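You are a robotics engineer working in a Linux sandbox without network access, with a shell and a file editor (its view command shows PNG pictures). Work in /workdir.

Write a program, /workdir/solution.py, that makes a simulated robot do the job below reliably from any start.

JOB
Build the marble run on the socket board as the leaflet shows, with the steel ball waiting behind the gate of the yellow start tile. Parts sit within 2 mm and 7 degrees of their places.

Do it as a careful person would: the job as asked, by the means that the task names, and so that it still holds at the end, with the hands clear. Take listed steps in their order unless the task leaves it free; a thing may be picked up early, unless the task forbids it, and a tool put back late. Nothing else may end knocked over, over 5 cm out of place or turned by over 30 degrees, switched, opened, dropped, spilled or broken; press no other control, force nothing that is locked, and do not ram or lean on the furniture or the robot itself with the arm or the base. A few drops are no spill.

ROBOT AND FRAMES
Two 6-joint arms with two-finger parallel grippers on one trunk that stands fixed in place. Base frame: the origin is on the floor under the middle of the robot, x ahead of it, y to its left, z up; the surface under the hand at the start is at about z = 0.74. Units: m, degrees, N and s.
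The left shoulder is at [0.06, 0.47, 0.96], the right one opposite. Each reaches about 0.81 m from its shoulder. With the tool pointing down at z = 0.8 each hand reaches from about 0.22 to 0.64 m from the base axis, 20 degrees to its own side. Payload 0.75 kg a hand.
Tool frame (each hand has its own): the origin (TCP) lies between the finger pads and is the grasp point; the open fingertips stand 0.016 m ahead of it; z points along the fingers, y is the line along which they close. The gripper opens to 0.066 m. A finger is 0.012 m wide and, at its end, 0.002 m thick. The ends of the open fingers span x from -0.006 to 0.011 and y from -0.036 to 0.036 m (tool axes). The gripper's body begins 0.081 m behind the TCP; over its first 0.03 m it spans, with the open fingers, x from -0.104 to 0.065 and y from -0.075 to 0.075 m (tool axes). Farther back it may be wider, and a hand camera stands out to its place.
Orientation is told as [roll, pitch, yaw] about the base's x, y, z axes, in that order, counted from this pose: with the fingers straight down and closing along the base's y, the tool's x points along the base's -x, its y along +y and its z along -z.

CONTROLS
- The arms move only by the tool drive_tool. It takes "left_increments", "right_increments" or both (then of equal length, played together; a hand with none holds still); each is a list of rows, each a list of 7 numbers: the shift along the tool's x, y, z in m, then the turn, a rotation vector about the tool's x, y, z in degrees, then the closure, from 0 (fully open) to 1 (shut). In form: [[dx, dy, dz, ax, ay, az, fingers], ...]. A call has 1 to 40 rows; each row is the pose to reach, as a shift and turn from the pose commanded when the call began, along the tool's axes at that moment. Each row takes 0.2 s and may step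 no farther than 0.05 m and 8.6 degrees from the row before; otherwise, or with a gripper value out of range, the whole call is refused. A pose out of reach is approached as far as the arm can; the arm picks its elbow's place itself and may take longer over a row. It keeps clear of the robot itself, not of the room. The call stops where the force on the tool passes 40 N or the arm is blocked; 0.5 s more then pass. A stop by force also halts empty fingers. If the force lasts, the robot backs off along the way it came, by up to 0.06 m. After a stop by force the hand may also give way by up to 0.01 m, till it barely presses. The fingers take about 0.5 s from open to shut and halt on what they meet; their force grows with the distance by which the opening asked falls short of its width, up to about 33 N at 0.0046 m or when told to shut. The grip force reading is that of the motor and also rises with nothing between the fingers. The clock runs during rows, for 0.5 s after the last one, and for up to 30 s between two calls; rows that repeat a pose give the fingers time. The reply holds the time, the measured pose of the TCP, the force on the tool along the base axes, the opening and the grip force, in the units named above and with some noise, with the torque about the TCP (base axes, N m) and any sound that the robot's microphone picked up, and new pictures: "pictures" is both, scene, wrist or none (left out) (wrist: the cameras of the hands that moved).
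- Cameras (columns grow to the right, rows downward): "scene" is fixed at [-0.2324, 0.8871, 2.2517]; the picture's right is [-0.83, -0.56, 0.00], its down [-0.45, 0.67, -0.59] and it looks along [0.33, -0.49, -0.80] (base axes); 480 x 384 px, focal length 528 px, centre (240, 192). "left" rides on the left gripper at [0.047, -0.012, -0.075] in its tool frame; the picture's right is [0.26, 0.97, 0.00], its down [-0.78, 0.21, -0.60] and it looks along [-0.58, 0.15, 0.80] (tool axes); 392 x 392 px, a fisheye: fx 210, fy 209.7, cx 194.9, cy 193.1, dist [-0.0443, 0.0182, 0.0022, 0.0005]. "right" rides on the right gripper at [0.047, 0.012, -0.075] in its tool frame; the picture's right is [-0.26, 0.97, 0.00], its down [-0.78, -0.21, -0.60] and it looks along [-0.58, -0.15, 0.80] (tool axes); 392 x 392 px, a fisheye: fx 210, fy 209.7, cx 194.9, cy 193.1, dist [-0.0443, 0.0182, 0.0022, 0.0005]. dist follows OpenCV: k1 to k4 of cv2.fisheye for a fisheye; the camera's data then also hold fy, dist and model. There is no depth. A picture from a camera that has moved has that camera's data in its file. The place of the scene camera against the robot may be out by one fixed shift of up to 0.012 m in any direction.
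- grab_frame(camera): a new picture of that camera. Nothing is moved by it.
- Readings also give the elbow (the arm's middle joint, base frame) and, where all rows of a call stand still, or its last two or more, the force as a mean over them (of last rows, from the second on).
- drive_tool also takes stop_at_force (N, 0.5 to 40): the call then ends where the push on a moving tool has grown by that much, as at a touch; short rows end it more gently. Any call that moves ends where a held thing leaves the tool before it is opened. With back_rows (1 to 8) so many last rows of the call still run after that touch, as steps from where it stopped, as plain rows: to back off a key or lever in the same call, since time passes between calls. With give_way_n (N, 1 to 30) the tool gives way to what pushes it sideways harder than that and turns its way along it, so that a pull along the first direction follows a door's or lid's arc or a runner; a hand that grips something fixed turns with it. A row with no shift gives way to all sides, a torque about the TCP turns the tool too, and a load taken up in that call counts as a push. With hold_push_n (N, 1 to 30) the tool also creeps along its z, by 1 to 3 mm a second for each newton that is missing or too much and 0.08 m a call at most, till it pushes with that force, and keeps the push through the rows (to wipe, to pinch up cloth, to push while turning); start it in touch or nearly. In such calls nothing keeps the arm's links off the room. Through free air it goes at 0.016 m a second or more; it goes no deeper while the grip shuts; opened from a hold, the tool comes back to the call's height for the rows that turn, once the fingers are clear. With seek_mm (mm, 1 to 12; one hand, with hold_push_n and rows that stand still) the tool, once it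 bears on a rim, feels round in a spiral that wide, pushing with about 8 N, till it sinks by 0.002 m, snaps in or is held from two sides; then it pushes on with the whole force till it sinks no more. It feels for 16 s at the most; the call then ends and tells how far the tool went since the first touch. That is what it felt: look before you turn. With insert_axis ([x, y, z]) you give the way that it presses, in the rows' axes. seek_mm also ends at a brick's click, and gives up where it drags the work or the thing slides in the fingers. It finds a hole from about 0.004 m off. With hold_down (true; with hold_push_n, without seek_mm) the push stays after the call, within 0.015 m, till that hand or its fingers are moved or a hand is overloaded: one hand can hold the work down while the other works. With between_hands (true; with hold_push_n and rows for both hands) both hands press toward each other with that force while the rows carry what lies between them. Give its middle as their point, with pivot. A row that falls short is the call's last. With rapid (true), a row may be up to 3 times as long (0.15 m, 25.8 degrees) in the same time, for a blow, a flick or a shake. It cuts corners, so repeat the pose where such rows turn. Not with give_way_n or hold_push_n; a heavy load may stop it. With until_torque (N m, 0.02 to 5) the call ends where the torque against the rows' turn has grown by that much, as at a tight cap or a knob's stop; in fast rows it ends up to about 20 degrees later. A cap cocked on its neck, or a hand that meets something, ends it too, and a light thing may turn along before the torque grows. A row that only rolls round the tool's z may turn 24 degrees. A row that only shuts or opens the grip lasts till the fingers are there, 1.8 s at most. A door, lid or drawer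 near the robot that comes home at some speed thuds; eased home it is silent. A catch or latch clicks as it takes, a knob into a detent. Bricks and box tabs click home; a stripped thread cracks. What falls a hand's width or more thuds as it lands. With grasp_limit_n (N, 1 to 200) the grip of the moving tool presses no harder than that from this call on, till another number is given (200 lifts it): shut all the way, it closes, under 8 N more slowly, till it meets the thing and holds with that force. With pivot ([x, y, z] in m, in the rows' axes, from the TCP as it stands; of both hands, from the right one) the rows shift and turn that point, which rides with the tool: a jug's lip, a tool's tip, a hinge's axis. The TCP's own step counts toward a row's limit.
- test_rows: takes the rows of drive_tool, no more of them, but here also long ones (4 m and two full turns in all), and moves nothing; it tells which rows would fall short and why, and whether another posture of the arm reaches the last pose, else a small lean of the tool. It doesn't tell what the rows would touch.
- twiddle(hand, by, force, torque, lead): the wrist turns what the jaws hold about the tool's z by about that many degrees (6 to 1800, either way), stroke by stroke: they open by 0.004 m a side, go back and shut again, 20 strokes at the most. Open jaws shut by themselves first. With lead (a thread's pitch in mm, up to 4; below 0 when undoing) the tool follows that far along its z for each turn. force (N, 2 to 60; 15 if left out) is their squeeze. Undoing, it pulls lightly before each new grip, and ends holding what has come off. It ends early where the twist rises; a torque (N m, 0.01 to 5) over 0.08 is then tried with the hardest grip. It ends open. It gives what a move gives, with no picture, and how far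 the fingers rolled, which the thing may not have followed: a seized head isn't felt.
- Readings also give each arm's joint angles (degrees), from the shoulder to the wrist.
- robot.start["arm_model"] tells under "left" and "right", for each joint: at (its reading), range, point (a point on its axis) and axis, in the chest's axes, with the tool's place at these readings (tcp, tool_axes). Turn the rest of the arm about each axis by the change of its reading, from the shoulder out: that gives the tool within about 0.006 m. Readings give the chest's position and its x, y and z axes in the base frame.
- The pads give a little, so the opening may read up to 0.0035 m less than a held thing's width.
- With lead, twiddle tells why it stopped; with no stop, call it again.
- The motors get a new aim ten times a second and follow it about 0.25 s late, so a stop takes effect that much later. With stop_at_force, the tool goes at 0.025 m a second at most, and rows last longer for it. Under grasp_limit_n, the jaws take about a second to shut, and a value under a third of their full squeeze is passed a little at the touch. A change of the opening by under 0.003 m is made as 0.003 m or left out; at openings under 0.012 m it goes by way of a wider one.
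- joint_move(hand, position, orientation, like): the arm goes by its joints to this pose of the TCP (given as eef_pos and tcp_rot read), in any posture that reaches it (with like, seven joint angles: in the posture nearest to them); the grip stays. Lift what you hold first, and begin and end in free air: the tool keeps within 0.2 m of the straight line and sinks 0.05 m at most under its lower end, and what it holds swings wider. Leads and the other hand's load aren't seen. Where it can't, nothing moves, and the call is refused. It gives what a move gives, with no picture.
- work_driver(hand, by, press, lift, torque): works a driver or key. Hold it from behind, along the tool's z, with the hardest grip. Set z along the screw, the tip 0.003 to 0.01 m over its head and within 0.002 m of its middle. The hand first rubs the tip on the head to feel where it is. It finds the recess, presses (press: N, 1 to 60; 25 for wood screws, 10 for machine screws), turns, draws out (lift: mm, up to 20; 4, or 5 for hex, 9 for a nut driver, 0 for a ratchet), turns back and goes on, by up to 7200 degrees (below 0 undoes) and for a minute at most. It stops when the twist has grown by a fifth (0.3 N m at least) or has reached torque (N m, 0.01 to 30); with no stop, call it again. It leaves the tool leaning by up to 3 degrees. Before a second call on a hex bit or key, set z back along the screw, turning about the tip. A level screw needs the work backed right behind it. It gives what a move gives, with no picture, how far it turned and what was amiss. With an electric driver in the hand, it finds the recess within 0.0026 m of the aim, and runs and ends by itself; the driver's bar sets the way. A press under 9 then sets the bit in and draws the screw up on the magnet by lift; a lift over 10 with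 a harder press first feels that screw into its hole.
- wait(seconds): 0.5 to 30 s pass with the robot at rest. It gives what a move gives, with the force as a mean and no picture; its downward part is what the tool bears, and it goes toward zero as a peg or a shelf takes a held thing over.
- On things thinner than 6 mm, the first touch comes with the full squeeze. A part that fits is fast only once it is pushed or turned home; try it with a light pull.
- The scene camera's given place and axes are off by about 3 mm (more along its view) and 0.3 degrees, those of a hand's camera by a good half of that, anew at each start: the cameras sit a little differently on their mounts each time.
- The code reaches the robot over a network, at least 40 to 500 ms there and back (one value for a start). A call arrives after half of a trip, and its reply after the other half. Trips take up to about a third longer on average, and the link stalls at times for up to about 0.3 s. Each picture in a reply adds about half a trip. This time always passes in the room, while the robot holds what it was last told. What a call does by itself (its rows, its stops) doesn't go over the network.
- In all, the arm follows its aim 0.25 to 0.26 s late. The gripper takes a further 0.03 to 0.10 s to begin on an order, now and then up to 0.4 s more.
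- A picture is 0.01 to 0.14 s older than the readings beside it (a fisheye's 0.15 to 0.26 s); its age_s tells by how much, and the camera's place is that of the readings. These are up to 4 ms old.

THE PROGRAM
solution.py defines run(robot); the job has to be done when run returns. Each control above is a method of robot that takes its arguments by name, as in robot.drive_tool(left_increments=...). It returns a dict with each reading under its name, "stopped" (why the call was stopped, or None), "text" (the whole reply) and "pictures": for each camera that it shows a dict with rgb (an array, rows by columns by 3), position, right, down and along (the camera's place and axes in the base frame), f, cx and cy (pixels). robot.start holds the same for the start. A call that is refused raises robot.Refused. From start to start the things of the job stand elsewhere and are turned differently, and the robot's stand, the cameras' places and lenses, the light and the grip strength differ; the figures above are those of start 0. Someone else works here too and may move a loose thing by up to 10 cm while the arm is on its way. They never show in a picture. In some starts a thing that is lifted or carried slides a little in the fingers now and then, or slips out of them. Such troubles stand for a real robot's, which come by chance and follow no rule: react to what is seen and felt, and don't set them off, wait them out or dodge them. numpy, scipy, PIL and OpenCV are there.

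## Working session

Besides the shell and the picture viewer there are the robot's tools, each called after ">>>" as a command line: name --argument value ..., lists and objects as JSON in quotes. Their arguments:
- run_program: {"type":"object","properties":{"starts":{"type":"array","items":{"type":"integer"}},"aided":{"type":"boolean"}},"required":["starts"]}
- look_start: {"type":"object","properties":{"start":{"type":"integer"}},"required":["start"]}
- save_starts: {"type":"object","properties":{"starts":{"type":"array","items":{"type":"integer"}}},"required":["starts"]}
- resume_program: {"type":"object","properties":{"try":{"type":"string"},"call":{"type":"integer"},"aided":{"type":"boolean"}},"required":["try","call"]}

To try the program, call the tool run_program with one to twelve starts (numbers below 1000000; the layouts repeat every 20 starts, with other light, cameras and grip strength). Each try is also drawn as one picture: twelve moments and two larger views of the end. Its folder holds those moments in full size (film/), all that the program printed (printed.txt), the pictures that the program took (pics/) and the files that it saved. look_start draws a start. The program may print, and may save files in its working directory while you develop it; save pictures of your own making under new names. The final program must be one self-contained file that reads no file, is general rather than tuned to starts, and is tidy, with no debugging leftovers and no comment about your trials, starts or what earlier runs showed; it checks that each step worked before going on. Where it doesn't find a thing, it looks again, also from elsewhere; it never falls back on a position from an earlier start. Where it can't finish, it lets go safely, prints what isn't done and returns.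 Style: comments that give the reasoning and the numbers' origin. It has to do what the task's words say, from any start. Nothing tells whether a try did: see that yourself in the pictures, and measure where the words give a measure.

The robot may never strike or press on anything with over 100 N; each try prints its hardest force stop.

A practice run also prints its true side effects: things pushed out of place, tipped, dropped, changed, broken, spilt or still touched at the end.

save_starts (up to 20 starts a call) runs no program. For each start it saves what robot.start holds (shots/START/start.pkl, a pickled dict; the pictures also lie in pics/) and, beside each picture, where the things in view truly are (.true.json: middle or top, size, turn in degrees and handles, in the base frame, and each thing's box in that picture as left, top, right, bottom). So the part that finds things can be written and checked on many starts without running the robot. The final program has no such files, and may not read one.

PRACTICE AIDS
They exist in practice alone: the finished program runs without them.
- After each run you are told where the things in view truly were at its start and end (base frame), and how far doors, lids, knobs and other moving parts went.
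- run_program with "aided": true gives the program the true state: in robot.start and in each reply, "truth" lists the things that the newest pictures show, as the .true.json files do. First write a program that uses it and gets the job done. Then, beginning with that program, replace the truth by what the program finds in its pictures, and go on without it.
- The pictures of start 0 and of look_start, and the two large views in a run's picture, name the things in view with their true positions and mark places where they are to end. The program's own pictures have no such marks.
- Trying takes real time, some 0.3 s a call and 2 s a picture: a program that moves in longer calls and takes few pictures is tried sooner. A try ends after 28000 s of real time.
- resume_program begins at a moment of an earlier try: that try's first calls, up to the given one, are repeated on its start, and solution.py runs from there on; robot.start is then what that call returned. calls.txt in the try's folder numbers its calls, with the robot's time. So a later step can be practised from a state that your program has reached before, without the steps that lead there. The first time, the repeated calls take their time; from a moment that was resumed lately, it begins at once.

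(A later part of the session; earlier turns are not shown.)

```bash
cd /workdir && cat src/40_board.py src/45_parts.py
```

```text
# --------------------------------------------------------------------------
# The board, which also serves to calibrate the arms
# --------------------------------------------------------------------------

TABLE_Z = 0.74
BOARD_HEIGHT = 0.016
BOARD_Z = TABLE_Z + BOARD_HEIGHT
PITCH = 0.060
ROW = PITCH * np.sqrt(3) / 2

# Board axes: the origin on its top in the middle, x along the rows, y from the row of six to the row of four.
SOCKETS = np.array([(x * PITCH, y * ROW, 0) for y, count in ((-1, 6), (0, 5), (1, 4))
                    for x in np.arange(count) - (count - 1) / 2])
CORNERS = SOCKETS[[0, 11, 14, 5]]
BOARD_MARGIN = 0.0357   # from a corner socket's middle to the rounded outline

# The white print has much more blue in it than the tan sockets or the wooden table.
SOCKET_EDGES = joined(hexagon(15 * MM, 0, BLUE, 5).at(shift(*socket)) for socket in SOCKETS)


def board_stencil(cell, yaw):
    """A filter that answers to the board's pattern: dark sockets in a white field, and no white around it."""
    x, y = plan_grid(0.23, cell)
    points = carry(turn("z", -yaw), np.dstack([x, y, 0 * x]))
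    distance = norm(points[:, :, None] - SOCKETS, axis=-1).min(-1)
    zones = (distance < 0.014, (distance > 0.019) & (distance < 0.032), (distance > 0.042) & (distance < 0.062))
    return np.float32(sum(w * zone / zone.sum() for w, zone in zip((-0.7, 1.0, -0.3), zones)))


def search_board(shot, built=()):
    """Fit the board, knowing nothing but its height and the (kind, pose) of what is built on it; None if it isn't seen."""
    cell = 0.005
    ahead = shot.eye[:3, 3] + 0.1 * shot.eye[:3, 2]
    colours, shown, points = shot.plan(shift(ahead[0], ahead[1], BOARD_Z), 0.5, cell)
    if not shown.any():
        return None
    dark, light = np.percentile(colours[shown][:, 2], [40, 96])
    white = np.float32(np.where(shown, np.clip((colours[..., 2] - dark) / (light - dark + 1), 0, 1) - 0.5, 0))
    guesses = []
    for yaw in np.arange(0, 360, 5) * DEG:
        answer = cv2.filter2D(white, -1, board_stencil(cell, yaw), borderType=cv2.BORDER_CONSTANT)
        for _ in range(2):
            row, column = np.unravel_index(np.argmax(answer), answer.shape)
            guesses.append((answer[row, column], level(*points[row, column], yaw)))
            cv2.circle(answer, (int(column), int(row)), 8, -1.0, -1)
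    # A guess that is one socket out, or turned round, also answers well; the true one explains the most edges.
    guesses.sort(key=lambda guess: -guess[0])
    fits = [fit_edges(shot.behind(solid for kind, pose in built for solid in kind.solids(board @ pose)), board,
                      SOCKET_EDGES, slack(30, 15, 5, 5), (8, 6, 4, 3, 2, 1.5)) for _, board in guesses[:12]]
    # The leaflet's drawings of the board fit as well as the board does, but they stand upright.
    fits = [fit for fit in fits if lean_of(fit.pose) < 20 * DEG and fit.holds(0.9, 160 if built else 270)]
    return max(fits, key=lambda fit: 2 * fit.matched - fit.shown, default=None)


class Calibration:
    """Both arms' faults and the board's place, fitted to the pictures that show the board."""

    Sighting = namedtuple("Sighting", "side q board_in_tool weight")

    def __init__(self):
        self.reset()

    def reset(self):
        self.linkage = {side: Linkage(side) for side in SIDE}
        self.place = None     # x, y, z and yaw of the board
        self.sightings = []

    @property
    def board(self):
        return level(*self.place)

    def add(self, side, q, fit):
        if self.place is None:
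            self.place = np.r_[fit.pose[:3, 3], yaw_of(fit.pose)]
        # Beside the picture's own doubt, the readings leave 0.2 mm and 0.05 degrees open at the hand.
        lever = inv(fit.pose) @ self.linkage[side].tool(q)
        spread = np.eye(6)
        spread[:3, 3:] = np.cross(lever[:3, 3], np.eye(3)).T
        doubt = inv(fit.information + 1e-3 * np.eye(6)) + spread @ np.diag(slack(0.2, 0.2, 0.05, 0.05) ** 2) @ spread.T
        self.sightings.append(self.Sighting(side, q, inv(lever), np.linalg.cholesky(inv(doubt)).T))
        for _ in range(3):
            self.improve()

    @staticmethod
    def misses(sighting, values):
        """A sighting's six errors in standard deviations, given its arm's faults and the board's place."""
        board = Linkage(sighting.side, values[:16]).tool(sighting.q) @ sighting.board_in_tool
        return sighting.weight @ to_step(inv(board) @ level(*values[16:]))

    def worst_miss(self):
        return max(norm(self.misses(s, np.r_[self.linkage[s.side].faults, self.place])) for s in self.sightings)

    def improve(self):
        values = np.r_[self.linkage["left"].faults, self.linkage["right"].faults, self.place]
        usual = np.r_[np.zeros(32), self.place[:2], BOARD_Z, self.place[3]]
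        prior = 1 / np.r_[Linkage.SPREAD, Linkage.SPREAD, 1, 1, 2 * MM, 1] ** 2
        normal, pull = np.diag(prior), prior * (usual - values)
        for sighting in self.sightings:
            first = 16 * list(SIDE).index(sighting.side)
            own = np.r_[first:first + 16, 32:36]
            miss = self.misses(sighting, values[own])
            rows = np.array([miss - self.misses(sighting, values[own] + 1e-6 * e) for e in np.eye(20)]).T * 1e6
            normal[np.ix_(own, own)] += rows.T @ rows
            pull[own] += rows.T @ miss
        values = values + np.linalg.solve(normal, pull)
        self.linkage = {side: Linkage(side, values[16 * k:16 * k + 16]) for k, side in enumerate(SIDE)}
        self.place = values[32:]


# --------------------------------------------------------------------------
# The parts.  Sizes are in mm here, fitted to hand pictures from several sides.
# --------------------------------------------------------------------------

STOREY = 10 * MM    # the body of a riser or tile
PEG = 3 * MM        # the hexagonal peg under it, and the depth of a socket

Solid = namedtuple("Solid", "middle radius low high")   # an upright cylinder


def mm_line(start, end, count, across=(0, 1, 0), grows=ANY):
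    return line(np.array(start) * MM, np.array(end) * MM, across, grows, count)


def mm_arc(radius, z, count, first=0.0, last=360.0, middle=(0, 0), grows=ANY):
    return arc(radius * MM, z * MM, grows, count, first, last, np.array(middle) * MM)


def grip_pose(heading, tilt, roll, depth, offset=0.0):
    """The tool with the lower corner of its 10.4 mm wide fingertips this far under the origin (degrees and mm).

    With an offset, the tool is shifted along its x.
    """
    lean = np.sin(tilt * DEG)
    beyond = (depth - 5.2 * abs(lean) - offset * lean) / np.cos(tilt * DEG)
    return tool_pose((0, 0, 0), heading * DEG, tilt * DEG, roll * DEG) @ shift(offset * MM, 0, beyond * MM) @ inv(PINCH)


class Kind:
    """What a sort of part looks like, and how it can be held."""

    name = ""
    period = 2 * np.pi   # after this turn it looks and fits the same
    stands = 0.0         # its origin's height over a flat top that it lies on
    laid_out = 0.0       # its origin's height over the table as it is laid out
    face = 0.0           # the height, over its origin, of what is seen from above
    width = 0.0          # between the fingers
    opening = FULL_GAP   # of the fingers as they come and go
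    cylinders = ()       # x, y, radius, bottom and top of the cylinders that it is made of
    cell = 2 * MM        # of the plan in which it is sought
    stencil_yaws = (0.0,)
    freedom = np.ones(6)   # which of the six numbers of its pose a picture tells
    blur = 0.0           # evens out glints before its edges are fitted
    contrast = 0.3       # the least difference of its tint between it and its surroundings
    distinct = -1.0      # the same, for each of its pairs of zones by itself
    sure = 0.8           # the least share of its edges that match where it is found anew
    likely = 0.68        # the same, where it is expected
    drop = 2.5 * MM      # how far over its seat it is let go
    guided = PEG         # below this height over its seat it can touch the seat's sides
    within = np.array([0.5 * MM, 1.5 * DEG, 1.0 * DEG])   # how well it is lined up: place, lean and yaw
    play = slack(1.5, 1.5, 2, 5)                          # how far from its seat it may be seen when it sits there

    def __init__(self):
        poses, awkwardness = zip(*self.list_grips())
        self.grips, self.awkwardness = np.array(poses), np.array(awkwardness)
        self.size = max(np.hypot(x, y) + radius for x, y, radius, _, _ in self.cylinders)
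        # Points around its underside, to keep it off things while it is carried.
        self.hull = np.concatenate([mm_arc(radius, -self.stands / MM, int(radius / 2) + 1, middle=(x, y)).points
                                    for x, y, radius, _, _ in self.cylinders])

    def list_grips(self):
        """Yield each pose of the tool in the part's axes, with a cost for how awkward it is."""
        raise NotImplementedError

    def tint(self, rgb):
        """How much each cell of a plan has of the part's look, from 0 to 1; steel is grey, and unlike the ground around it."""
        ground = cv2.medianBlur(np.uint8(np.clip(rgb, 0, 255)), 45)
        blueness = rgb[..., 2] / (rgb[..., 0] + 5)
        return ramp(norm(rgb - ground, axis=-1), 20, 110) * ramp(blueness, 0.65, 0.8) * ramp(blueness, 1.7, 1.4)

    def zones(self, x, y):
        """Pairs of zones around its origin (x and y in mm): the first has that look, the second has not."""
        raise NotImplementedError

    def outline(self, eye):
        """The edges that fix its place, for a camera at this point of its own axes."""
        raise NotImplementedError

    def edges(self, eye):
        """All of its edges."""
        return self.outline(eye)

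    def solids(self, pose):
        for x, y, radius, low, high in np.array(self.cylinders) * MM:
            middle = carry(pose, (x, y, 0))
            yield Solid(middle[:2], radius, middle[2] + low, middle[2] + high)

    def seatings(self):
        """Each way to let it go over a seat, in the seat's axes, with a cost."""
        return [(turn("z", yaw), 0.0) for yaw in np.arange(0, 2 * np.pi - 1e-6, self.period)]

    def fills(self, gap):
        """Whether fingers shut to this gap hold it; the pads give up to 3.5 mm."""
        return -4.5 * MM < gap - self.width < 2 * MM

    def sits(self, miss):
        """Whether it is in its place when seen this step off it; the bounds are less than its peg is high and wide."""
        return norm(miss[:2]) < 1.5 * MM and abs(miss[2]) < 1.8 * MM and norm(miss[3:5]) < 2.5 * DEG and abs(miss[5]) < 5 * DEG

    def turned_like(self, seat, pose):
        """Of the ways to sit on a seat, the one nearest to a pose."""
        yaw = yaw_of(inv(seat) @ pose)
        return seat @ turn("z", yaw - wrap(yaw, self.period))


class Disc(Kind):
    """A riser or tile; its origin is the middle of the face that it stands on, above its peg."""

    radius = 29.5
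    stands = PEG
    laid_out = 7 * MM
    face = STOREY
    contrast = 0.2
    ports = ()       # directions of its pockets, in degrees
    rim = None       # the top edge of its wall
    inner = None     # the edges that fix its turn

    def __init__(self):
        self.width = 2 * self.radius * MM
        self.cylinders = ((0, 0, self.radius - 0.3, 0, 9.5),) + self.cylinders
        super().__init__()

    def list_grips(self):
        for heading, tilt in itertools.product(range(0, 360, 5), range(0, 46, 5)):
            # A finger is 10 degrees wide to each side at the rim, and a pocket 13.
            if all(abs(wrap(heading + 90 - port, 180)) >= 30 for port in self.ports):
                # The fingertips' middle is 4 to 5.5 mm up its wall, so that their lower corner stays clear.
                pose = shift(z=(4 + 2 * np.sin(tilt * DEG)) * MM) @ tool_pose((0, 0, 0), heading * DEG, tilt * DEG)
                # Beyond 30 degrees the camera sees its top at a very flat angle.
                yield pose @ inv(PINCH), (tilt / 25) ** 2 + (tilt / 30) ** 6

    def zones(self, x, y):
        distance = np.hypot(x, y) - self.radius
        return [(distance < -3, (distance > 4) & (distance < 10))]

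    def edges(self, eye):
        return self.outline(eye) + self.inner


class Riser(Disc):
    name = "teal riser"
    radius = 22.5
    period = 60 * DEG
    rim = mm_arc(22.35, 10, 36, grows=-RED)
    inner = hexagon(14.95 * MM, STOREY, GREEN, 5)
    within = np.array([0.5 * MM, 1.5 * DEG, 1.4 * DEG])

    def tint(self, rgb):
        return ramp(1 - rgb[..., 0] / (rgb[..., 1:].min(-1) + 5), 0.15, 0.35)

    def outline(self, eye):
        """Both edges of the white ring, which reaches 1.3 mm down the wall."""
        faces = ((eye - self.rim.points) * self.rim.across).sum(1) > 0
        outer = Edges(self.rim.points - np.outer(faces, (0, 0, 1.3 * MM)), *self.rim.fields()[1:])
        return outer + mm_arc(20.7, 10, 36, grows=RED)


def pocket_edges(port):
    """The top of the 13.6 mm wide pocket that takes a rail's end."""
    return joined(mm_line((23, y, 10), (28.3, y, 10), 3) for y in (-6.8, 6.8)).at(turn("z", port * DEG))


class Tile(Disc):
    def outline(self, eye):
        """The wall's top, and its foot where it faces the camera; neither where the two can't be told apart."""
        sight = eye - self.rim.points
        wall = self.rim.points[:, 2] * (sight * self.rim.across).sum(1) / norm(sight, axis=1)
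        foot = Edges(self.rim.points * (1, 1, 0), *self.rim.fields()[1:])
        return self.rim[(wall < 0.4 * MM) | (wall > 2.2 * MM)] + foot[wall > 2.2 * MM]


class Bend(Tile):
    name = "white bend tile"
    ports = (180, 60)
    rim = mm_arc(29.5, 10, 32, 196, 404) + mm_arc(29.5, 10, 14, 76, 164)
    inner = joined([pocket_edges(180), pocket_edges(60)]
                   + [mm_arc(36.95 + side, 10, 12, 272, 328, (-21.33, 36.95)) for side in (-6.66, 6.66)])

    def tint(self, rgb):
        return ramp(rgb.min(-1), 100, 170)


class Catch(Tile):
    name = "orange catch tile"
    ports = (180,)
    rim = mm_arc(29.5, 10, 44, -164, 164)
    inner = joined([mm_arc(19.4, 10, 28, -155, 155)] + [mm_line((-19, y, 10), (-28.3, y, 10), 7) for y in (-6.8, 6.8)])

    def tint(self, rgb):
        red, green, blue = np.moveaxis(rgb + 5, -1, 0)
        return ramp(green / red, 0.72, 0.6) * ramp(blue / red, 0.55, 0.42)


class Start(Tile):
    """Its half away from the pocket is 6 mm higher and carries the gate's button."""

    name = "yellow start tile"
    ports = (0,)
    cylinders = ((-15, 0, 14, 0, 15.5), (-9, 17, 10, 0, 15.5), (-10, -16.7, 5.5, 0, 23.3))
    rim = mm_arc(29.5, 16, 24, 92, 268) + mm_arc(29.5, 10, 9, 16, 76) + mm_arc(29.5, 10, 9, -76, -16)
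    inner = joined([pocket_edges(0), mm_arc(6.6, 16, 6, 90, 270, (-15.5, 0)), mm_arc(5.8, 23.8, 12, middle=(-10, -16.7))]
                   + [mm_line((1.75, 8 * s, 16), (1.75, 28.5 * s, 16), 6, (1, 0, 0))
                      + mm_line((-14, 6.6 * s, 16), (1, 6.6 * s, 16), 5)
                      + mm_line((8, 6 * s, 10), (21, 6.8 * s, 10), 4) for s in (-1, 1)])

    def tint(self, rgb):
        red, green, blue = np.moveaxis(rgb + 5, -1, 0)
        return ramp(green / red, 0.6, 0.72) * ramp(blue / green, 0.55, 0.4)


class Rail(Kind):
    """Two steel rods, joined near each end by a cream plate with cheeks; its origin lies between the rods."""

    period = np.pi
    stands = 3.2 * MM
    laid_out = 14 * MM   # on two supports
    width = 12.6 * MM
    opening = 22 * MM
    cell = 1 * MM
    stencil_yaws = np.arange(0, 180, 4) * DEG
    blur = 0.5 * MM
    distinct = 0.2
    sure = 0.75
    drop = 4 * MM
    guided = 6.7 * MM

    def __init__(self, name, half, holds, middle_plate=()):
        self.name, self.half, self.holds = name, half, holds
        self.plate_ends = (half - 8.3, half - 17) + middle_plate
        self.within = np.array([0.4 * MM, 1.5 * DEG, 0.4 / half])
        self.play = np.array([1.5 * MM, 1 * MM, 1.5 * MM, 2 * DEG, 1.5 / half, 1 * DEG])
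        self.cylinders = tuple((x, 0, 7, -3, 2) for x in np.linspace(7 - half, half - 7, int(half / 4)))
        super().__init__()

    def list_grips(self):
        for x, heading, tilt, roll, depth in itertools.product(
                self.holds, (0, 180), range(-10, 46, 5), range(-25, 26, 5), (5.5, 4.5, 3.2)):
            # Rolled fingers meet one rod nearer to their tips.
            spare = depth - 6.3 * abs(np.sin(roll * DEG))
            if spare >= 2.5:
                cost = (tilt / 30) ** 2 + (roll / 15) ** 2 + (x / 30) ** 2 + (5.5 - spare) / 2
                yield shift(x * MM) @ grip_pose(heading, tilt, roll, depth), cost

    def seatings(self):
        """Let go with one rod a little low, it rolls flat in the pockets; that lets the hand reach farther."""
        return [(flip @ turn("x", roll * DEG), (roll / 9) ** 2)
                for flip, _ in super().seatings() for roll in (0, -7, 7, -14, 14)]

    def sits(self, miss):
        """It has about 1.2 mm of play along the pockets; an end that has missed its pocket lies 4 mm too high or more."""
        beside, above = np.abs(miss[1:3]) + np.abs(miss[[5, 4]]) * self.half * MM
        return abs(miss[0]) < 2 * MM and beside < 1.6 * MM and above < 2.3 * MM

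    def zones(self, x, y):
        """Each half by itself, so that the rods have to end where they should."""
        pairs = []
        for s in (-1, 1):
            inward, rods = self.half - s * x, np.abs(np.abs(y) - 5) < 1.1
            plate = np.any([np.abs(s * x - end + 4.35) < 6.5 for end in self.plate_ends[::2]], 0)
            between = (np.abs(y) < 1.6) & ~plate
            pairs += [(rods & (inward > 2) & (s * x > 0), between & (inward > 0) & (s * x > 0)),
                      (rods & (inward > 2) & (s * x > 0), (np.abs(np.abs(y) - 11.5) < 1.5) & (inward > 0) & (s * x > 0)),
                      (rods & (inward > 1) & (inward < 7), rods & (inward < -2.5) & (inward > -9))]
        return pairs

    def outline(self, eye):
        """The plates' ends, the cheeks' bright tops and the rods' tips; few points on the rods' sides, which mirror the room."""
        pieces = [mm_line((s * x, -2.3, -1.8), (s * x, 2.3, -1.8), 4, (1, 0, 0)) for s in (-1, 1) for x in self.plate_ends]
        for s, side in itertools.product((-1, 1), repeat=2):
            pieces.append(mm_line((side * self.half, 5 * s - 0.4, 0), (side * self.half, 5 * s + 0.4, 0), 2, (1, 0, 0)))
            y = 7.45 * s + 0.8 * side
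            pieces += [mm_line((end * (self.half - 9.2), y, 2.7), (end * (self.half - 18.6), y, 2.7), 4, (0, side, 0), -BRIGHT)
                       for end in (-1, 1)]
            # A rod's outline lies to each side of its axis, across the line of sight; cheeks hide some of the outer one.
            across = unit(np.array([0, eye[2], 5 * s * MM - eye[1]]))
            point, length = np.array([0, 5 * s, 0]) + 1.3 * side * across, np.array([self.half - 1, 0, 0])
            rod = mm_line(point - length, point + length, int(self.half / 6), across)
            from_end = self.half - np.abs(rod.points[:, 0]) / MM
            pieces.append(rod[(side != s) | (from_end < 7) | (from_end > 21)])
        return joined(pieces)


class Ball(Kind):
    name = "steel ball"
    period = 10 * DEG
    stands = 6.35 * MM
    laid_out = 17 * MM   # on a post
    width = 12.7 * MM
    opening = 20 * MM
    cylinders = ((0, 0, 6.35, -6, 6),)
    cell = 1 * MM
    freedom = np.array([1, 1, 0.1, 0.01, 0.01, 0.01])
    contrast = 0.4
    distinct = 0.5
    sure = 0.85
    likely = 0.55
    drop = guided = 5 * MM
    within = np.array([0.8 * MM, 5 * DEG, 5 * DEG])

    def list_grips(self):
        for heading, tilt, depth in itertools.product(range(0, 360, 10), range(0, 46, 5), (3.4, 4.4)):
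            # Tilted fingers take it nearer to their lower corner, which leaves more of them beyond its middle.
            pose = grip_pose(heading, tilt, 0, depth, -2.6 * np.sin(tilt * DEG))
            yield pose, (tilt / 30) ** 2 + (4.4 - depth)

    def zones(self, x, y):
        """Its surroundings on each side by themselves, since a rail's plate has rods on two sides only."""
        distance, side = np.hypot(x, y), np.arctan2(y, x) // (60 * DEG) % 6
        return [(distance < 4.6, (distance > 7) & (distance < 11) & (side == k)) for k in range(6)]

    def outline(self, eye):
        """The horizon as the ball mirrors it: the room above is bluer than anything that the ball lies on."""
        normals = unit(unit(eye) + mm_arc(1, 0, 24).across)
        along = unit(np.roll(normals, -1, 0) - np.roll(normals, 1, 0))
        return Edges(self.stands * normals, along, np.cross(along, unit(eye)), -BLUE)

    def seatings(self):
        """Let go a little up the groove, it rolls down to the gate."""
        return [(shift(-3.5 * MM) @ way, cost) for way, cost in super().seatings()]

    def sits(self, miss):
        return norm(miss[:3]) < 4.5 * MM

    def turned_like(self, seat, pose):
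        return frame(pose[:3, :3], seat[:3, 3])


RISER, BEND, CATCH, START, BALL = Riser(), Bend(), Catch(), Start(), Ball()
SHORT_RAIL = Rail("short track rail", 36.7, holds=(0,))
LONG_RAIL = Rail("long track rail", 66.7, holds=(-22, -14, 0, 14, 22), middle_plate=(3.8,))
KINDS = RISER, START, CATCH, BEND, LONG_RAIL, SHORT_RAIL, BALL   # large ones first, as they have bits like small ones


def eye_of(shot, pose):
    return carry(inv(pose), shot.eye[:3, 3])


def fits_near(shot, kind, guess, loose, axes):
    """Yield fits of a part: a disc's from the guess itself, then anything's from a search around it."""
    own = inv(axes) @ guess

    def settle(pose):
        expected = axes
        if isinstance(kind, Disc):
            outline = kind.outline(eye_of(shot, pose @ own)).at(own)
            pose = fit_edges(shot, pose, outline, np.r_[loose[:5], 0.1 * DEG], (3, 2)).pose
            swing = round(min(3 * loose[5], kind.period / 2) / DEG)
            yaws = np.arange(-swing, swing + 1) * DEG
            turns = own @ np.array([turn("z", yaw) for yaw in yaws]) @ inv(own)
            pose = pose @ turns[np.argmax(match_scores(shot, pose @ turns, kind.inner.at(own)) - 0.01 * (yaws / loose[5]) ** 2)]
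            expected = axes @ own @ turn("z", yaw_of(inv(guess) @ pose @ own)) @ inv(own)
        fit = fit_edges(shot, pose, kind.edges(eye_of(shot, pose @ own)).at(own), loose, (2.5, 2, 1.5), expected)
        return fit._replace(pose=fit.pose @ own)

    if isinstance(kind, Disc):
        yield settle(axes)
    yield settle(search(shot, axes, kind.edges(eye_of(shot, guess)).at(own), loose))


def locate(shot, kind, guess, *slacks, axes=None):
    """Fit a part near a guess, with each slack in turn till the fit is good; they are in its own axes, or in those given.

    One picture tells little about the distance along the line of sight, so a fit from farther off has to be clearly better.
    """
    if kind.blur:
        shot = shot.blurred(kind.blur * shot.focal[0] / norm(eye_of(shot, guess)))
    best = None
    for loose in slacks:
        for fit in fits_near(shot, kind, guess, loose * kind.freedom, guess if axes is None else axes):
            if best is None or 3 * fit.matched - fit.shown > 3 * best.matched - 0.85 * best.shown:
                best = fit
            if best.holds(0.88):
                return best
    return best


def locate_held(shot, kind, tool, held):
    """Fit a part in the fingers: it lies midway between them, but may have slid or swung in their plane."""
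    pinch, guess = tool @ PINCH, tool @ held
    across = pinch[:3, 1]
    forward = unit(np.cross(across, guess[:3, 2]))
    yaw = 6.0
    if isinstance(kind, Rail):
        # The flat fingers leave a rail no turn about the upright.
        along, yaw = forward * np.sign(forward @ guess[:3, 0]), 0.2
        guess[:3, :3] = np.array([along, np.cross(guess[:3, 2], along), guess[:3, 2]]).T
    guess[:3, 3] -= across * (across @ (guess - pinch)[:3, 3])
    axes = frame(np.array([forward, across, np.cross(forward, across)]).T, pinch[:3, 3])
    return locate(shot, kind, guess, np.array([3 * MM, 0.25 * MM, 3 * MM, 2 * DEG, 4 * DEG, yaw * DEG]), axes=axes)


def spot(shot, kind, height):
    """Poses at this height at which the picture shows the kind's look in the kind's shape, the best first."""
    ahead = shot.eye[:3, 3] + (shot.eye[2, 3] - height) * shot.eye[:3, 2] / 4
    colours, shown, points = shot.plan(shift(ahead[0], ahead[1], height + kind.face), 0.24, kind.cell)
    tint = np.float32(np.where(shown, kind.tint(colours), 0))
    x, y = plan_grid(kind.size + 15, kind.cell / MM)
    answers = []
    for yaw in kind.stencil_yaws:
        pairs = kind.zones(x * np.cos(yaw) + y * np.sin(yaw), y * np.cos(yaw) - x * np.sin(yaw))
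        stencil = np.mean([inside / inside.sum() - outside / outside.sum() for inside, outside in pairs], 0)
        answers.append(cv2.filter2D(tint, -1, np.float32(stencil), borderType=cv2.BORDER_CONSTANT))
    answer, best_yaw = np.max(answers, 0), np.argmax(answers, 0)
    while answer.max() > kind.contrast:
        row, column = np.unravel_index(np.argmax(answer), answer.shape)
        yield level(*points[row, column, :2], height, kind.stencil_yaws[best_yaw[row, column]])
        cv2.circle(answer, (int(column), int(row)), int(kind.width / kind.cell), 0.0, -1)


def stands_out(shot, kind, pose):
    """The least contrast among a kind's pairs of zones at a pose; what is hidden counts against it."""
    reach = kind.size + 30
    colours, shown, _ = shot.plan(pose @ shift(z=kind.face), reach * MM, kind.cell)
    tint = kind.tint(colours)
    return min(np.where(shown, tint, 0)[inside].mean() - np.where(shown, tint, 1)[outside].mean()
               for inside, outside in kind.zones(*plan_grid(reach, kind.cell / MM)))
```

```bash
cd /workdir && cat src/10_geometry.py src/20_linkage.py src/30_pictures.py src/35_hand.py
```

```text
import copy
import itertools
from collections import Counter, namedtuple

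import cv2
import numpy as np
from scipy.spatial.transform import Rotation

MM = 1e-3
DEG = np.pi / 180
inv = np.linalg.inv
norm = np.linalg.norm


class Trouble(Exception):
    """A step did not work out; the text says which."""


# --------------------------------------------------------------------------
# Poses: 4 x 4 matrices, in metres and radians
# --------------------------------------------------------------------------

def frame(rotation=np.eye(3), position=(0, 0, 0)):
    pose = np.eye(4)
    pose[:3, :3] = rotation
    pose[:3, 3] = position
    return pose


def shift(x=0.0, y=0.0, z=0.0):
    return frame(position=(x, y, z))


def turn(axis, angle):
    """A turn about the axis "x", "y" or "z"."""
    i, j = {"x": (1, 2), "y": (2, 0), "z": (0, 1)}[axis]
    pose = np.eye(4)
    pose[i, i] = pose[j, j] = np.cos(angle)
    pose[j, i] = np.sin(angle)
    pose[i, j] = -pose[j, i]
    return pose


def level(x, y, z, yaw=0.0):
    return shift(x, y, z) @ turn("z", yaw)


def carry(pose, points):
    """Points given in a pose's own axes, in the axes that the pose is given in; for one pose or many."""
    origin = pose[:3, 3] if pose.ndim == 2 else pose[:, None, :3, 3]
    return np.asarray(points) @ np.swapaxes(pose[..., :3, :3], -1, -2) + origin


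def from_step(step):
    """Six numbers (shift, rotation vector) as a pose; for one step or many."""
    pose = np.zeros(step.shape[:-1] + (4, 4))
    pose[..., :3, :3] = Rotation.from_rotvec(step[..., 3:]).as_matrix()
    pose[..., :3, 3], pose[..., 3, 3] = step[..., :3], 1
    return pose


def to_step(pose):
    return np.r_[pose[:3, 3], Rotation.from_matrix(pose[:3, :3]).as_rotvec()]


def between(start, end, share):
    step = to_step(inv(start) @ end)
    return start @ from_step(share * step)


def wrap(angle, period=2 * np.pi):
    return (angle + period / 2) % period - period / 2


def yaw_of(pose):
    return np.arctan2(pose[1, 0] - pose[0, 1], pose[0, 0] + pose[1, 1])


def lean_of(pose):
    return np.arccos(np.clip(pose[2, 2], -1, 1))


def apart(a, b):
    """The distance between two poses, seen from above."""
    return norm(a[:2, 3] - b[:2, 3])


def angle_between(a, b):
    """The turn from one pose to another, or to each of many."""
    return np.arccos(np.clip(((a[:3, :3] * b[..., :3, :3]).sum((-1, -2)) - 1) / 2, -1, 1))


def ramp(values, zero, one):
    return np.clip((values - zero) / (one - zero), 0, 1)


def unit(vectors):
    return vectors / np.maximum(norm(vectors, axis=-1, keepdims=True), 1e-12)


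# --------------------------------------------------------------------------
# The arms' linkage (lengths and ranges from robot.start["arm_model"])
# --------------------------------------------------------------------------

SIDE = {"left": 1, "right": -1}
UPPER_ARM = np.array([0.06, 0.0, 0.3])
FOREARM = 0.3
WRIST_TO_TCP = 0.1998
DOWN = frame(np.diag([-1.0, 1.0, -1.0]))   # the tool at roll = pitch = yaw = 0

# The joints are kept well inside their ranges.  With the elbow straighter than
# 40 degrees its friction reads as 40 N and stops the call, and with the wrist
# straighter than 15 degrees the rows fall short.
JOINT_LOW = np.array([-120, -40, 40, -150, 15, -168]) * DEG
JOINT_HIGH = np.array([120, 68, 150, 150, 115, 168]) * DEG


def shoulder(side):
    return np.array([0.06, 0.47 * SIDE[side], 0.96])


def chain(side, q):
    """The TCP's pose at the joint angles q, and a point and the axis of each joint."""
    links = (None, None, UPPER_ARM, (0, 0, FOREARM), None, None)
    pose = shift(*shoulder(side))
    points, axes = [], []
    for link, axis, angle in zip(links, "zyyzyz", q):
        if link is not None:
            pose = pose @ shift(*link)
        pose = pose @ turn(axis, angle)
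        points.append(pose[:3, 3])
        axes.append(pose[:3, "xyz".index(axis)])
    return pose @ shift(z=WRIST_TO_TCP), np.array(points), np.array(axes)


def jacobian(side, q):
    """How the TCP shifts and turns (base axes) with each joint."""
    pose, points, axes = chain(side, q)
    return np.r_[np.cross(axes, pose[:3, 3] - points).T, axes.T]


def joints_for(side, pose):
    """The inverse of chain for one pose or many, elbow up; beyond the reach it gives a straight elbow."""
    x, y, z = (pose[..., :3, 3] - pose[..., :3, 2] * WRIST_TO_TCP - shoulder(side)).T
    upper, crook = norm(UPPER_ARM), np.arctan2(UPPER_ARM[0], UPPER_ARM[2])
    bend = np.arccos(np.clip((x * x + y * y + z * z - upper ** 2 - FOREARM ** 2) / (2 * upper * FOREARM), -1, 1))
    q1 = np.arctan2(y, x)
    q2 = np.arctan2(np.hypot(x, y), z) - crook - np.arctan2(FOREARM * np.sin(bend), upper + FOREARM * np.cos(bend))
    q3 = bend + crook
    rest = Rotation.from_euler("zy", -np.array([q1, q2 + q3]).T).as_matrix() @ pose[..., :3, :3]
    return np.array([q1, q2, q3, np.arctan2(rest[..., 1, 2], rest[..., 0, 2]),
                     np.arccos(np.clip(rest[..., 2, 2], -1, 1)), np.arctan2(rest[..., 2, 1], -rest[..., 2, 0])]).T


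def joint_room(q):
    """How far each joint is from the nearer of its limits; below 0 if beyond it."""
    return np.minimum(q - JOINT_LOW, JOINT_HIGH - q)


def weight_torques(side, q):
    """The links' weight on each joint, in N m; rough masses do, as their effect is fitted."""
    pose, points, axes = chain(side, q)
    masses = (((points[0] + points[2]) / 2, 0.8, 1), ((points[2] + points[3]) / 2, 0.8, 2),
              (points[3] + 0.09 * pose[:3, 2], 0.9, 5))
    torques = np.zeros(6)
    for centre, mass, last in masses:
        lever = centre - points[:last + 1]
        torques[:last + 1] += 9.81 * mass * (lever[:, 0] * axes[:last + 1, 1] - lever[:, 1] * axes[:last + 1, 0])
    return torques


def read_pose(side, reply):
    rotation = Rotation.from_euler("xyz", reply[side + "_tcp_rot"], degrees=True).as_matrix()
    return frame(rotation @ DOWN[:3, :3], reply[side + "_eef_pos"])


def read_joints(side, reply):
    """The joint angles, sharpened by the TCP's reading: their 0.1 degree is 1 mm at the hand."""
    s = -SIDE[side]
    q = np.array(reply[side + "_joint angles"])[[0, 1, 3, 4, 5, 6]] * DEG * [s, 1, 1, s, 1, s]
    read, own = read_pose(side, reply), chain(side, q)[0]
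    miss = np.r_[(read - own)[:3, 3], to_step(read @ inv(own))[3:]]
    rounding = np.repeat([0.1 * MM, 0.05 * DEG], 3)
    rows = jacobian(side, q) / rounding[:, None]
    return q + np.linalg.solve(rows.T @ rows + np.eye(6) / (0.06 * DEG) ** 2, rows.T @ (miss / rounding))


class Linkage:
    """Where the hand truly is at given motor readings.

    The faults are an offset of each joint, the give of joints 2 to 5 per N m of
    weight, and a small shift and turn of the hand on the wrist.
    """

    SPREAD = np.r_[[2 * DEG] * 6, [0.6 * DEG] * 4, [0.7 * MM] * 3, [0.15 * DEG] * 3]

    def __init__(self, side, faults=np.zeros(16)):
        self.side = side
        self.faults = faults
        self.hand = from_step(faults[10:])

    def bend(self, q):
        return self.faults[:6] + np.r_[0, self.faults[6:10], 0] * weight_torques(self.side, q)

    def tool(self, q):
        return chain(self.side, q + self.bend(q))[0] @ self.hand

    def solve(self, pose):
        """The readings at which the tool is truly at this pose."""
        true = joints_for(self.side, pose @ inv(self.hand))
        return true - self.bend(true - self.bend(true))


# --------------------------------------------------------------------------
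# Pictures, and fitting a thing's edges to them
# --------------------------------------------------------------------------

def plan_grid(reach, cell):
    ticks = np.arange(-round(reach / cell), round(reach / cell) + 1) * cell
    return np.meshgrid(ticks, ticks)


class Shot:
    """A hand camera's picture, the camera's true pose (eye) and the pixels that the hand leaves free."""

    def __init__(self, picture, eye=np.eye(4)):
        self.rgb = np.asarray(picture["rgb"], np.float32)
        self.focal = np.array([picture["f"], picture["fy"]])
        self.centre = np.array([picture["cx"], picture["cy"]])
        self.dist = np.r_[np.asarray(picture["dist"])[::-1], 1.0]
        self.eye = eye
        self.free = np.zeros(self.rgb.shape[:2], np.uint8)
        # The fisheye's circle ends at about 225 px.
        cv2.circle(self.free, tuple(int(c) for c in self.centre), 216, 1, -1)
        self.free[:4] = self.free[-4:] = self.free[:, :4] = self.free[:, -4:] = 0
        self.blocks = []

    def behind(self, solids):
        """The same shot, with more upright cylinders in the way."""
        shot = copy.copy(self)
        shot.blocks = self.blocks + list(solids)
        return shot

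    def blurred(self, pixels):
        shot = copy.copy(self)
        shot.rgb = cv2.GaussianBlur(self.rgb, (0, 0), pixels)
        return shot

    def pixels(self, points):
        seen = (points - self.eye[:3, 3]) @ self.eye[:3, :3]
        radius = np.maximum(np.hypot(seen[..., 0], seen[..., 1]), 1e-12)
        angle = np.minimum(np.arctan2(radius, seen[..., 2]), 1.5)
        scale = angle * np.polyval(self.dist, angle ** 2) / radius
        return seen[..., :2] * scale[..., None] * self.focal + self.centre

    def along_sight(self, pose, height):
        """A pose, slid along the line of sight to another height."""
        sight = (pose - self.eye)[:3, 3]
        return shift(*sight * (height - pose[2, 3]) / sight[2]) @ pose

    def sample(self, pixels, image=None, how=cv2.INTER_LINEAR):
        image = self.rgb if image is None else image
        flat = np.asarray(pixels, np.float32).reshape(-1, pixels.shape[-2], 2)
        return cv2.remap(image, flat, None, how).reshape(pixels.shape[:-1] + image.shape[2:])

    def shows(self, points):
        """Which points are hidden neither by the hand nor by an upright cylinder in blocks."""
        shown = self.sample(self.pixels(points), self.free, cv2.INTER_NEAREST) > 0
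        x, y, z = np.moveaxis(points, -1, 0)
        eye_x, eye_y, eye_z = self.eye[:3, 3]
        slope_x, slope_y = (eye_x - x) / np.maximum(eye_z - z, 1e-6), (eye_y - y) / np.maximum(eye_z - z, 1e-6)
        steep = 1 / np.maximum(slope_x ** 2 + slope_y ** 2, 1e-9)
        for (middle_x, middle_y), radius, low, high in self.blocks:
            # Up the line of sight to where it passes nearest to the cylinder's axis.
            rise = ((middle_x - x) * slope_x + (middle_y - y) * slope_y) * steep
            rise = np.minimum(np.maximum(rise, np.maximum(low - z, 0)), high - z)
            shown &= (rise < 0) | (np.hypot(x + slope_x * rise - middle_x, y + slope_y * rise - middle_y) > radius)
        return shown

    def plan(self, pose, reach, cell):
        """The square of the plane z = 0 of a pose, seen straight on (rows along its y): colours, shown, points."""
        x, y = plan_grid(reach, cell)
        points = carry(pose, np.dstack([x, y, 0 * x]))
        return self.sample(self.pixels(points)), self.shows(points), points


class Edges:
    """Points on a thing's edges in its own axes.

    Each has the edge's direction, a direction across it, and the weights of red,
    green and blue in what grows across it (all 0: any change of colour will do).
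    """

    def __init__(self, points, along, across, grows):
        self.points = np.asarray(points, float)
        self.along, self.across, self.grows = (
            np.broadcast_to(np.asarray(a, float), self.points.shape) for a in (along, across, grows))

    def fields(self):
        return self.points, self.along, self.across, self.grows

    def __add__(self, other):
        return Edges(*map(np.concatenate, zip(self.fields(), other.fields())))

    def __getitem__(self, chosen):
        return Edges(*(field[chosen] for field in self.fields()))

    def at(self, pose):
        rotation = pose[:3, :3].T
        return Edges(carry(pose, self.points), self.along @ rotation, self.across @ rotation, self.grows)


ANY = np.zeros(3)
BRIGHT = np.ones(3) / 3
RED, GREEN, BLUE = np.eye(3)


def joined(pieces):
    pieces = list(pieces)
    return sum(pieces[1:], pieces[0])


def line(start, end, across, grows, count):
    start, end = np.array(start, float), np.array(end, float)
    share = (np.arange(count)[:, None] + 0.5) / count
    return Edges(start + (end - start) * share, unit(end - start), across, grows)


def arc(radius, z, grows, count, first=0.0, last=360.0, middle=(0.0, 0.0)):
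    """Part of a level circle, between two angles in degrees; across is outward."""
    angle = (first + (np.arange(count) + 0.5) * (last - first) / count) * DEG
    out = np.c_[np.cos(angle), np.sin(angle), 0 * angle]
    return Edges(out * radius + [*middle, z], np.c_[-out[:, 1], out[:, 0], 0 * angle], out, grows)


def hexagon(apothem, z, grows, count):
    """The straight part of a hexagon's sides, two of which face along x."""
    side = line((apothem, -0.45 * apothem, z), (apothem, 0.45 * apothem, z), (1, 0, 0), grows, count)
    return joined(side.at(turn("z", k * 60 * DEG)) for k in range(6))


def edge_strength(change, grows):
    """How well changes of colour across edges (..., edges, 3) agree with what is to grow there."""
    return np.where(grows.any(-1), (change * grows).sum(-1), norm(change, axis=-1) / np.sqrt(3))


def match_scores(shot, poses, edges, blur=1.0, full=12.0):
    """For each of many poses, the share of the shown edges that have a step of `full` grey levels."""
    poses = np.asarray(poses)
    image = cv2.GaussianBlur(shot.rgb, (0, 0), 0.7 * blur)
    step = 1.2 * blur * norm(poses[0, :3, 3] - shot.eye[:3, 3]) / shot.focal[0] * edges.across
    near, far = carry(poses, edges.points - step), carry(poses, edges.points + step)
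    change = shot.sample(shot.pixels(far), image) - shot.sample(shot.pixels(near), image)
    shown = shot.shows(near) & shot.shows(far)
    strength = np.tanh(edge_strength(change, edges.grows) / full)
    return (strength * shown).sum(1) / np.maximum(shown.sum(1), 0.3 * shown.shape[1])


def search(shot, guess, edges, spread):
    """The pose near a guess at which edges match best: random tries, drawn ever closer around the best so far."""
    draws = np.random.default_rng(0)
    steps = np.zeros((1, 6))
    # To save time, what other things hide is worked out for the guess alone.
    edges = edges[shot.shows(carry(guess, edges.points))]
    if len(edges.points) < 6:
        return guess
    shot = copy.copy(shot)
    shot.blocks = []
    for scale, blur, count in ((1.0, 2.0, 2000), (0.35, 1.6, 800), (0.15, 1.2, 500), (0.07, 1.0, 500)):
        steps = np.r_[steps, draws.choice(steps, count) + scale * draws.normal(size=(count, 6))]
        scores = match_scores(shot, guess @ from_step(steps * spread), edges, blur, 25) - 0.008 * (steps ** 2).sum(1)
        steps = steps[np.argsort(-scores)[:25]]
    return guess @ from_step(steps[0] * spread)


def nearest_steps(shot, edges, span):
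    """Look up to span px to both sides of each edge: the best step's pixel, the normal, the
    step's height, and +1 or -1 as the picture gets brighter or darker along the normal."""
    pixel = shot.pixels(edges.points)
    along = unit(shot.pixels(edges.points + 0.1 * MM * edges.along) - pixel)
    normal = along[:, ::-1] * [-1, 1]
    normal *= np.sign((normal * (shot.pixels(edges.points + 0.1 * MM * edges.across) - pixel)).sum(1))[:, None]
    ticks = np.arange(-span - 1.5, span + 1.51, 0.5)
    comb = pixel[:, None] + normal[:, None] * ticks[:, None]
    colour = sum(shot.sample(comb + k * along[:, None], how=cv2.INTER_CUBIC) for k in (-1, 0, 1)) / 3
    change = colour[:, 2:] - colour[:, :-2]
    slope = edge_strength((change[:, :-2] + 2 * change[:, 1:-1] + change[:, 2:]) / 4, edges.grows[:, None])
    before, here, after, ticks = slope[:, :-2], slope[:, 1:-1], slope[:, 2:], ticks[3:-3]
    peaks = np.where((here >= before) & (here > after), here, 0)
    best = np.arange(len(pixel)), np.argmax(peaks * np.exp(-0.5 * (ticks / span) ** 2), 1)
    curve = np.minimum(before[best] - 2 * here[best] + after[best], -1e-6)
    offset = ticks[best[1]] + np.clip(0.25 * (before[best] - after[best]) / curve, -0.5, 0.5)
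    return pixel + normal * offset[:, None], normal, peaks[best], np.sign(change[:, 2:-2][best].sum(-1))


class Fit(namedtuple("Fit", "pose information matched shown")):
    """A fitted pose, how firmly the picture holds its six numbers, and how many of the shown edge points match."""

    def holds(self, share, least=10):
        return self.matched >= max(least, share * self.shown)


def fit_edges(shot, pose, edges, slack, spans=(3, 2, 1.5), expected=None, faint=3.0):
    """Shift and turn a thing till its edges lie on the picture's.

    slack is how far each of the six numbers of a step from the expected pose may be
    out.  A seventh unknown takes up that bright areas grow by some tenths of a pixel.
    """
    expected = pose if expected is None else expected
    prior = 1 / np.r_[slack, 0.2] ** 2
    glow = 0.0
    for span in spans:
        own = edges[shot.shows(carry(pose, edges.points))]
        if len(own.points) < 6:
            return Fit(pose, np.zeros((6, 6)), 0, 0)
        found, normal, height, rises = nearest_steps(shot, own.at(pose), span)
        trust = np.clip(height / faint - 1, 0, 1)
        for round_ in range(4):
            points = carry(pose, own.points)
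            pixel = shot.pixels(points)
            pull = np.stack([((shot.pixels(points + 1e-6 * axis) - pixel) * normal).sum(1) * 1e6
                             for axis in pose[:3, :3].T], 1)
            rows = np.c_[pull, np.cross(own.points, pull), -rises]
            miss = ((found - pixel) * normal).sum(1) - glow * rows[:, 6]
            # Neighbouring points err together, so each counts as good to 0.4 px only.
            weight = trust / (1 + (miss / max(0.6, span / (1 + round_))) ** 2) ** 2 / 0.4 ** 2
            information = rows.T @ (rows * weight[:, None])
            step = np.linalg.solve(information + np.diag(prior), rows.T @ (weight * miss)
                                   - prior * np.r_[to_step(inv(expected) @ pose), glow])
            pose, glow = pose @ from_step(step[:6]), glow + step[6]
    information = information[:6, :6] - np.outer(information[:6, 6], information[6, :6]) / (information[6, 6] + prior[6])
    return Fit(pose, information, int(((np.abs(miss) < 0.8) & (height > faint)).sum()), len(miss))


def slack(across, up, lean, yaw):
    """A fit's slack from mm across, mm up, degrees of lean and degrees of yaw."""
    return np.array([across * MM, across * MM, up * MM, lean * DEG, lean * DEG, yaw * DEG])


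# --------------------------------------------------------------------------
# The hand as its own camera sees it
# --------------------------------------------------------------------------

FULL_GAP = 0.066
PINCH = shift(3.6 * MM, 0, 16.3 * MM)   # midway between the fingertips' edges, where the toed-in fingers grip


def tool_pose(position, heading, tilt=0.0, roll=0.0):
    """The tool with its camera behind it as seen along heading, and its fingers tilted that way."""
    return level(*position, heading) @ turn("x", roll) @ turn("y", -tilt) @ DOWN


def nominal_mount(side):
    """The camera in the tool's axes, as the robot's description gives it."""
    s = SIDE[side]
    axes = np.array([[0.26 * s, 0.97, 0.0], [-0.78, 0.21 * s, -0.6], [-0.58, 0.15 * s, 0.8]]).T
    return frame(Rotation.from_matrix(axes).as_matrix(), (0.047, -0.012 * s, -0.075))


def finger_corners(gap, s):
    """One finger's outline, measured in hand pictures: the near and the far corner of its
    tip, a point up its far edge and one up its back (s is the sign of its y)."""
    corners = np.array([(8.8, 0.1, 16.8), (-1.6, 0.1, 16.8), (-23.1, 5.8, -45), (16.7, 19.6, -25)]) * MM
    return (corners + (0, gap / 2, 0)) * (1, s, 1)


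def hand_points(gap):
    """Points on the outside of the fingers and of the gripper's body."""
    points = []
    for s in (-1, 1):
        near, far, up, back = finger_corners(gap, s)
        outer = np.array([0, s, 0]) * MM
        for tip, root in ((near + 2 * outer, back), (far + 2 * outer, up + 20 * outer), (near, back - 16 * outer), (far, up)):
            points += [tip + share * (root - tip) for share in (0, 0.12, 0.3, 0.6, 1)]
    body = itertools.product(np.linspace(-104, 65, 7), np.linspace(-75, 75, 7))
    return np.array(points + [np.array([x, y, -81]) * MM for x, y in body if x in (-104, 65) or abs(y) == 75])


def finger_edges(gap):
    pieces = []
    for s in (-1, 1):
        near, far, up, back = finger_corners(gap, s)
        pieces += [line(near + 0.15 * (far - near), far + 0.15 * (near - far), (0, -s, 0), BRIGHT, 6),
                   line(far + 0.03 * (up - far), up, (0, -s, 0), BRIGHT, 14),
                   line(near + 0.05 * (back - near), back, (1, 0, 0.3), BRIGHT, 14)]
    return joined(pieces)


def find_mount(side, pictures, gap):
    """The camera's true place on the hand, from the fingers' outline.

    The brightest of several pictures at each pixel shows the black fingers on a light ground.
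    """
    shot = Shot({**pictures[0], "rgb": np.max([p["rgb"] for p in pictures], 0)}, nominal_mount(side))
    edges = finger_edges(gap)
    # The cameras are off by about 1 mm across their view and 2 mm along it.
    steps = itertools.product(np.arange(-4, 4.1, 0.5), np.arange(-4, 4.1, 0.5), np.arange(-7, 7.1, 1))
    tries = [shift(*shot.eye[:3, :3] @ step * MM) for step in np.array(list(steps))]
    first = tries[np.argmax(match_scores(shot, tries, edges, full=60))]
    fit = fit_edges(shot, first, edges, slack(3, 3, 0.2, 0.2), expected=np.eye(4), faint=8)
    if not fit.holds(0.7):
        raise Trouble(f"the {side} camera does not show its fingers clearly")
    return inv(fit.pose) @ shot.eye


def mask_hand(shot, tool, gap):
    """Strike the fingers, their knuckles and the palm out of a shot's free pixels."""
    hidden = np.zeros_like(shot.free)
    for s in (-1, 1):
        near, far, up, back = finger_corners(gap, s)
        knuckle = [back + np.array([x, s * y, z]) * MM for x, y, z in ((6, 4, -6), (10, 25, -15), (-20, 60, -45))]
        corners = np.array([near, back, *knuckle, far + 1.4 * (up - far), far, near])
        outline = np.concatenate([np.linspace(a, b, 8) for a, b in zip(corners, corners[1:])])
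        cv2.fillPoly(hidden, [np.int32(np.round(shot.pixels(carry(tool, outline))))], 1)
    hidden[340:] = 1
    shot.free[cv2.dilate(hidden, np.ones((5, 5), np.uint8)) > 0] = 0
```

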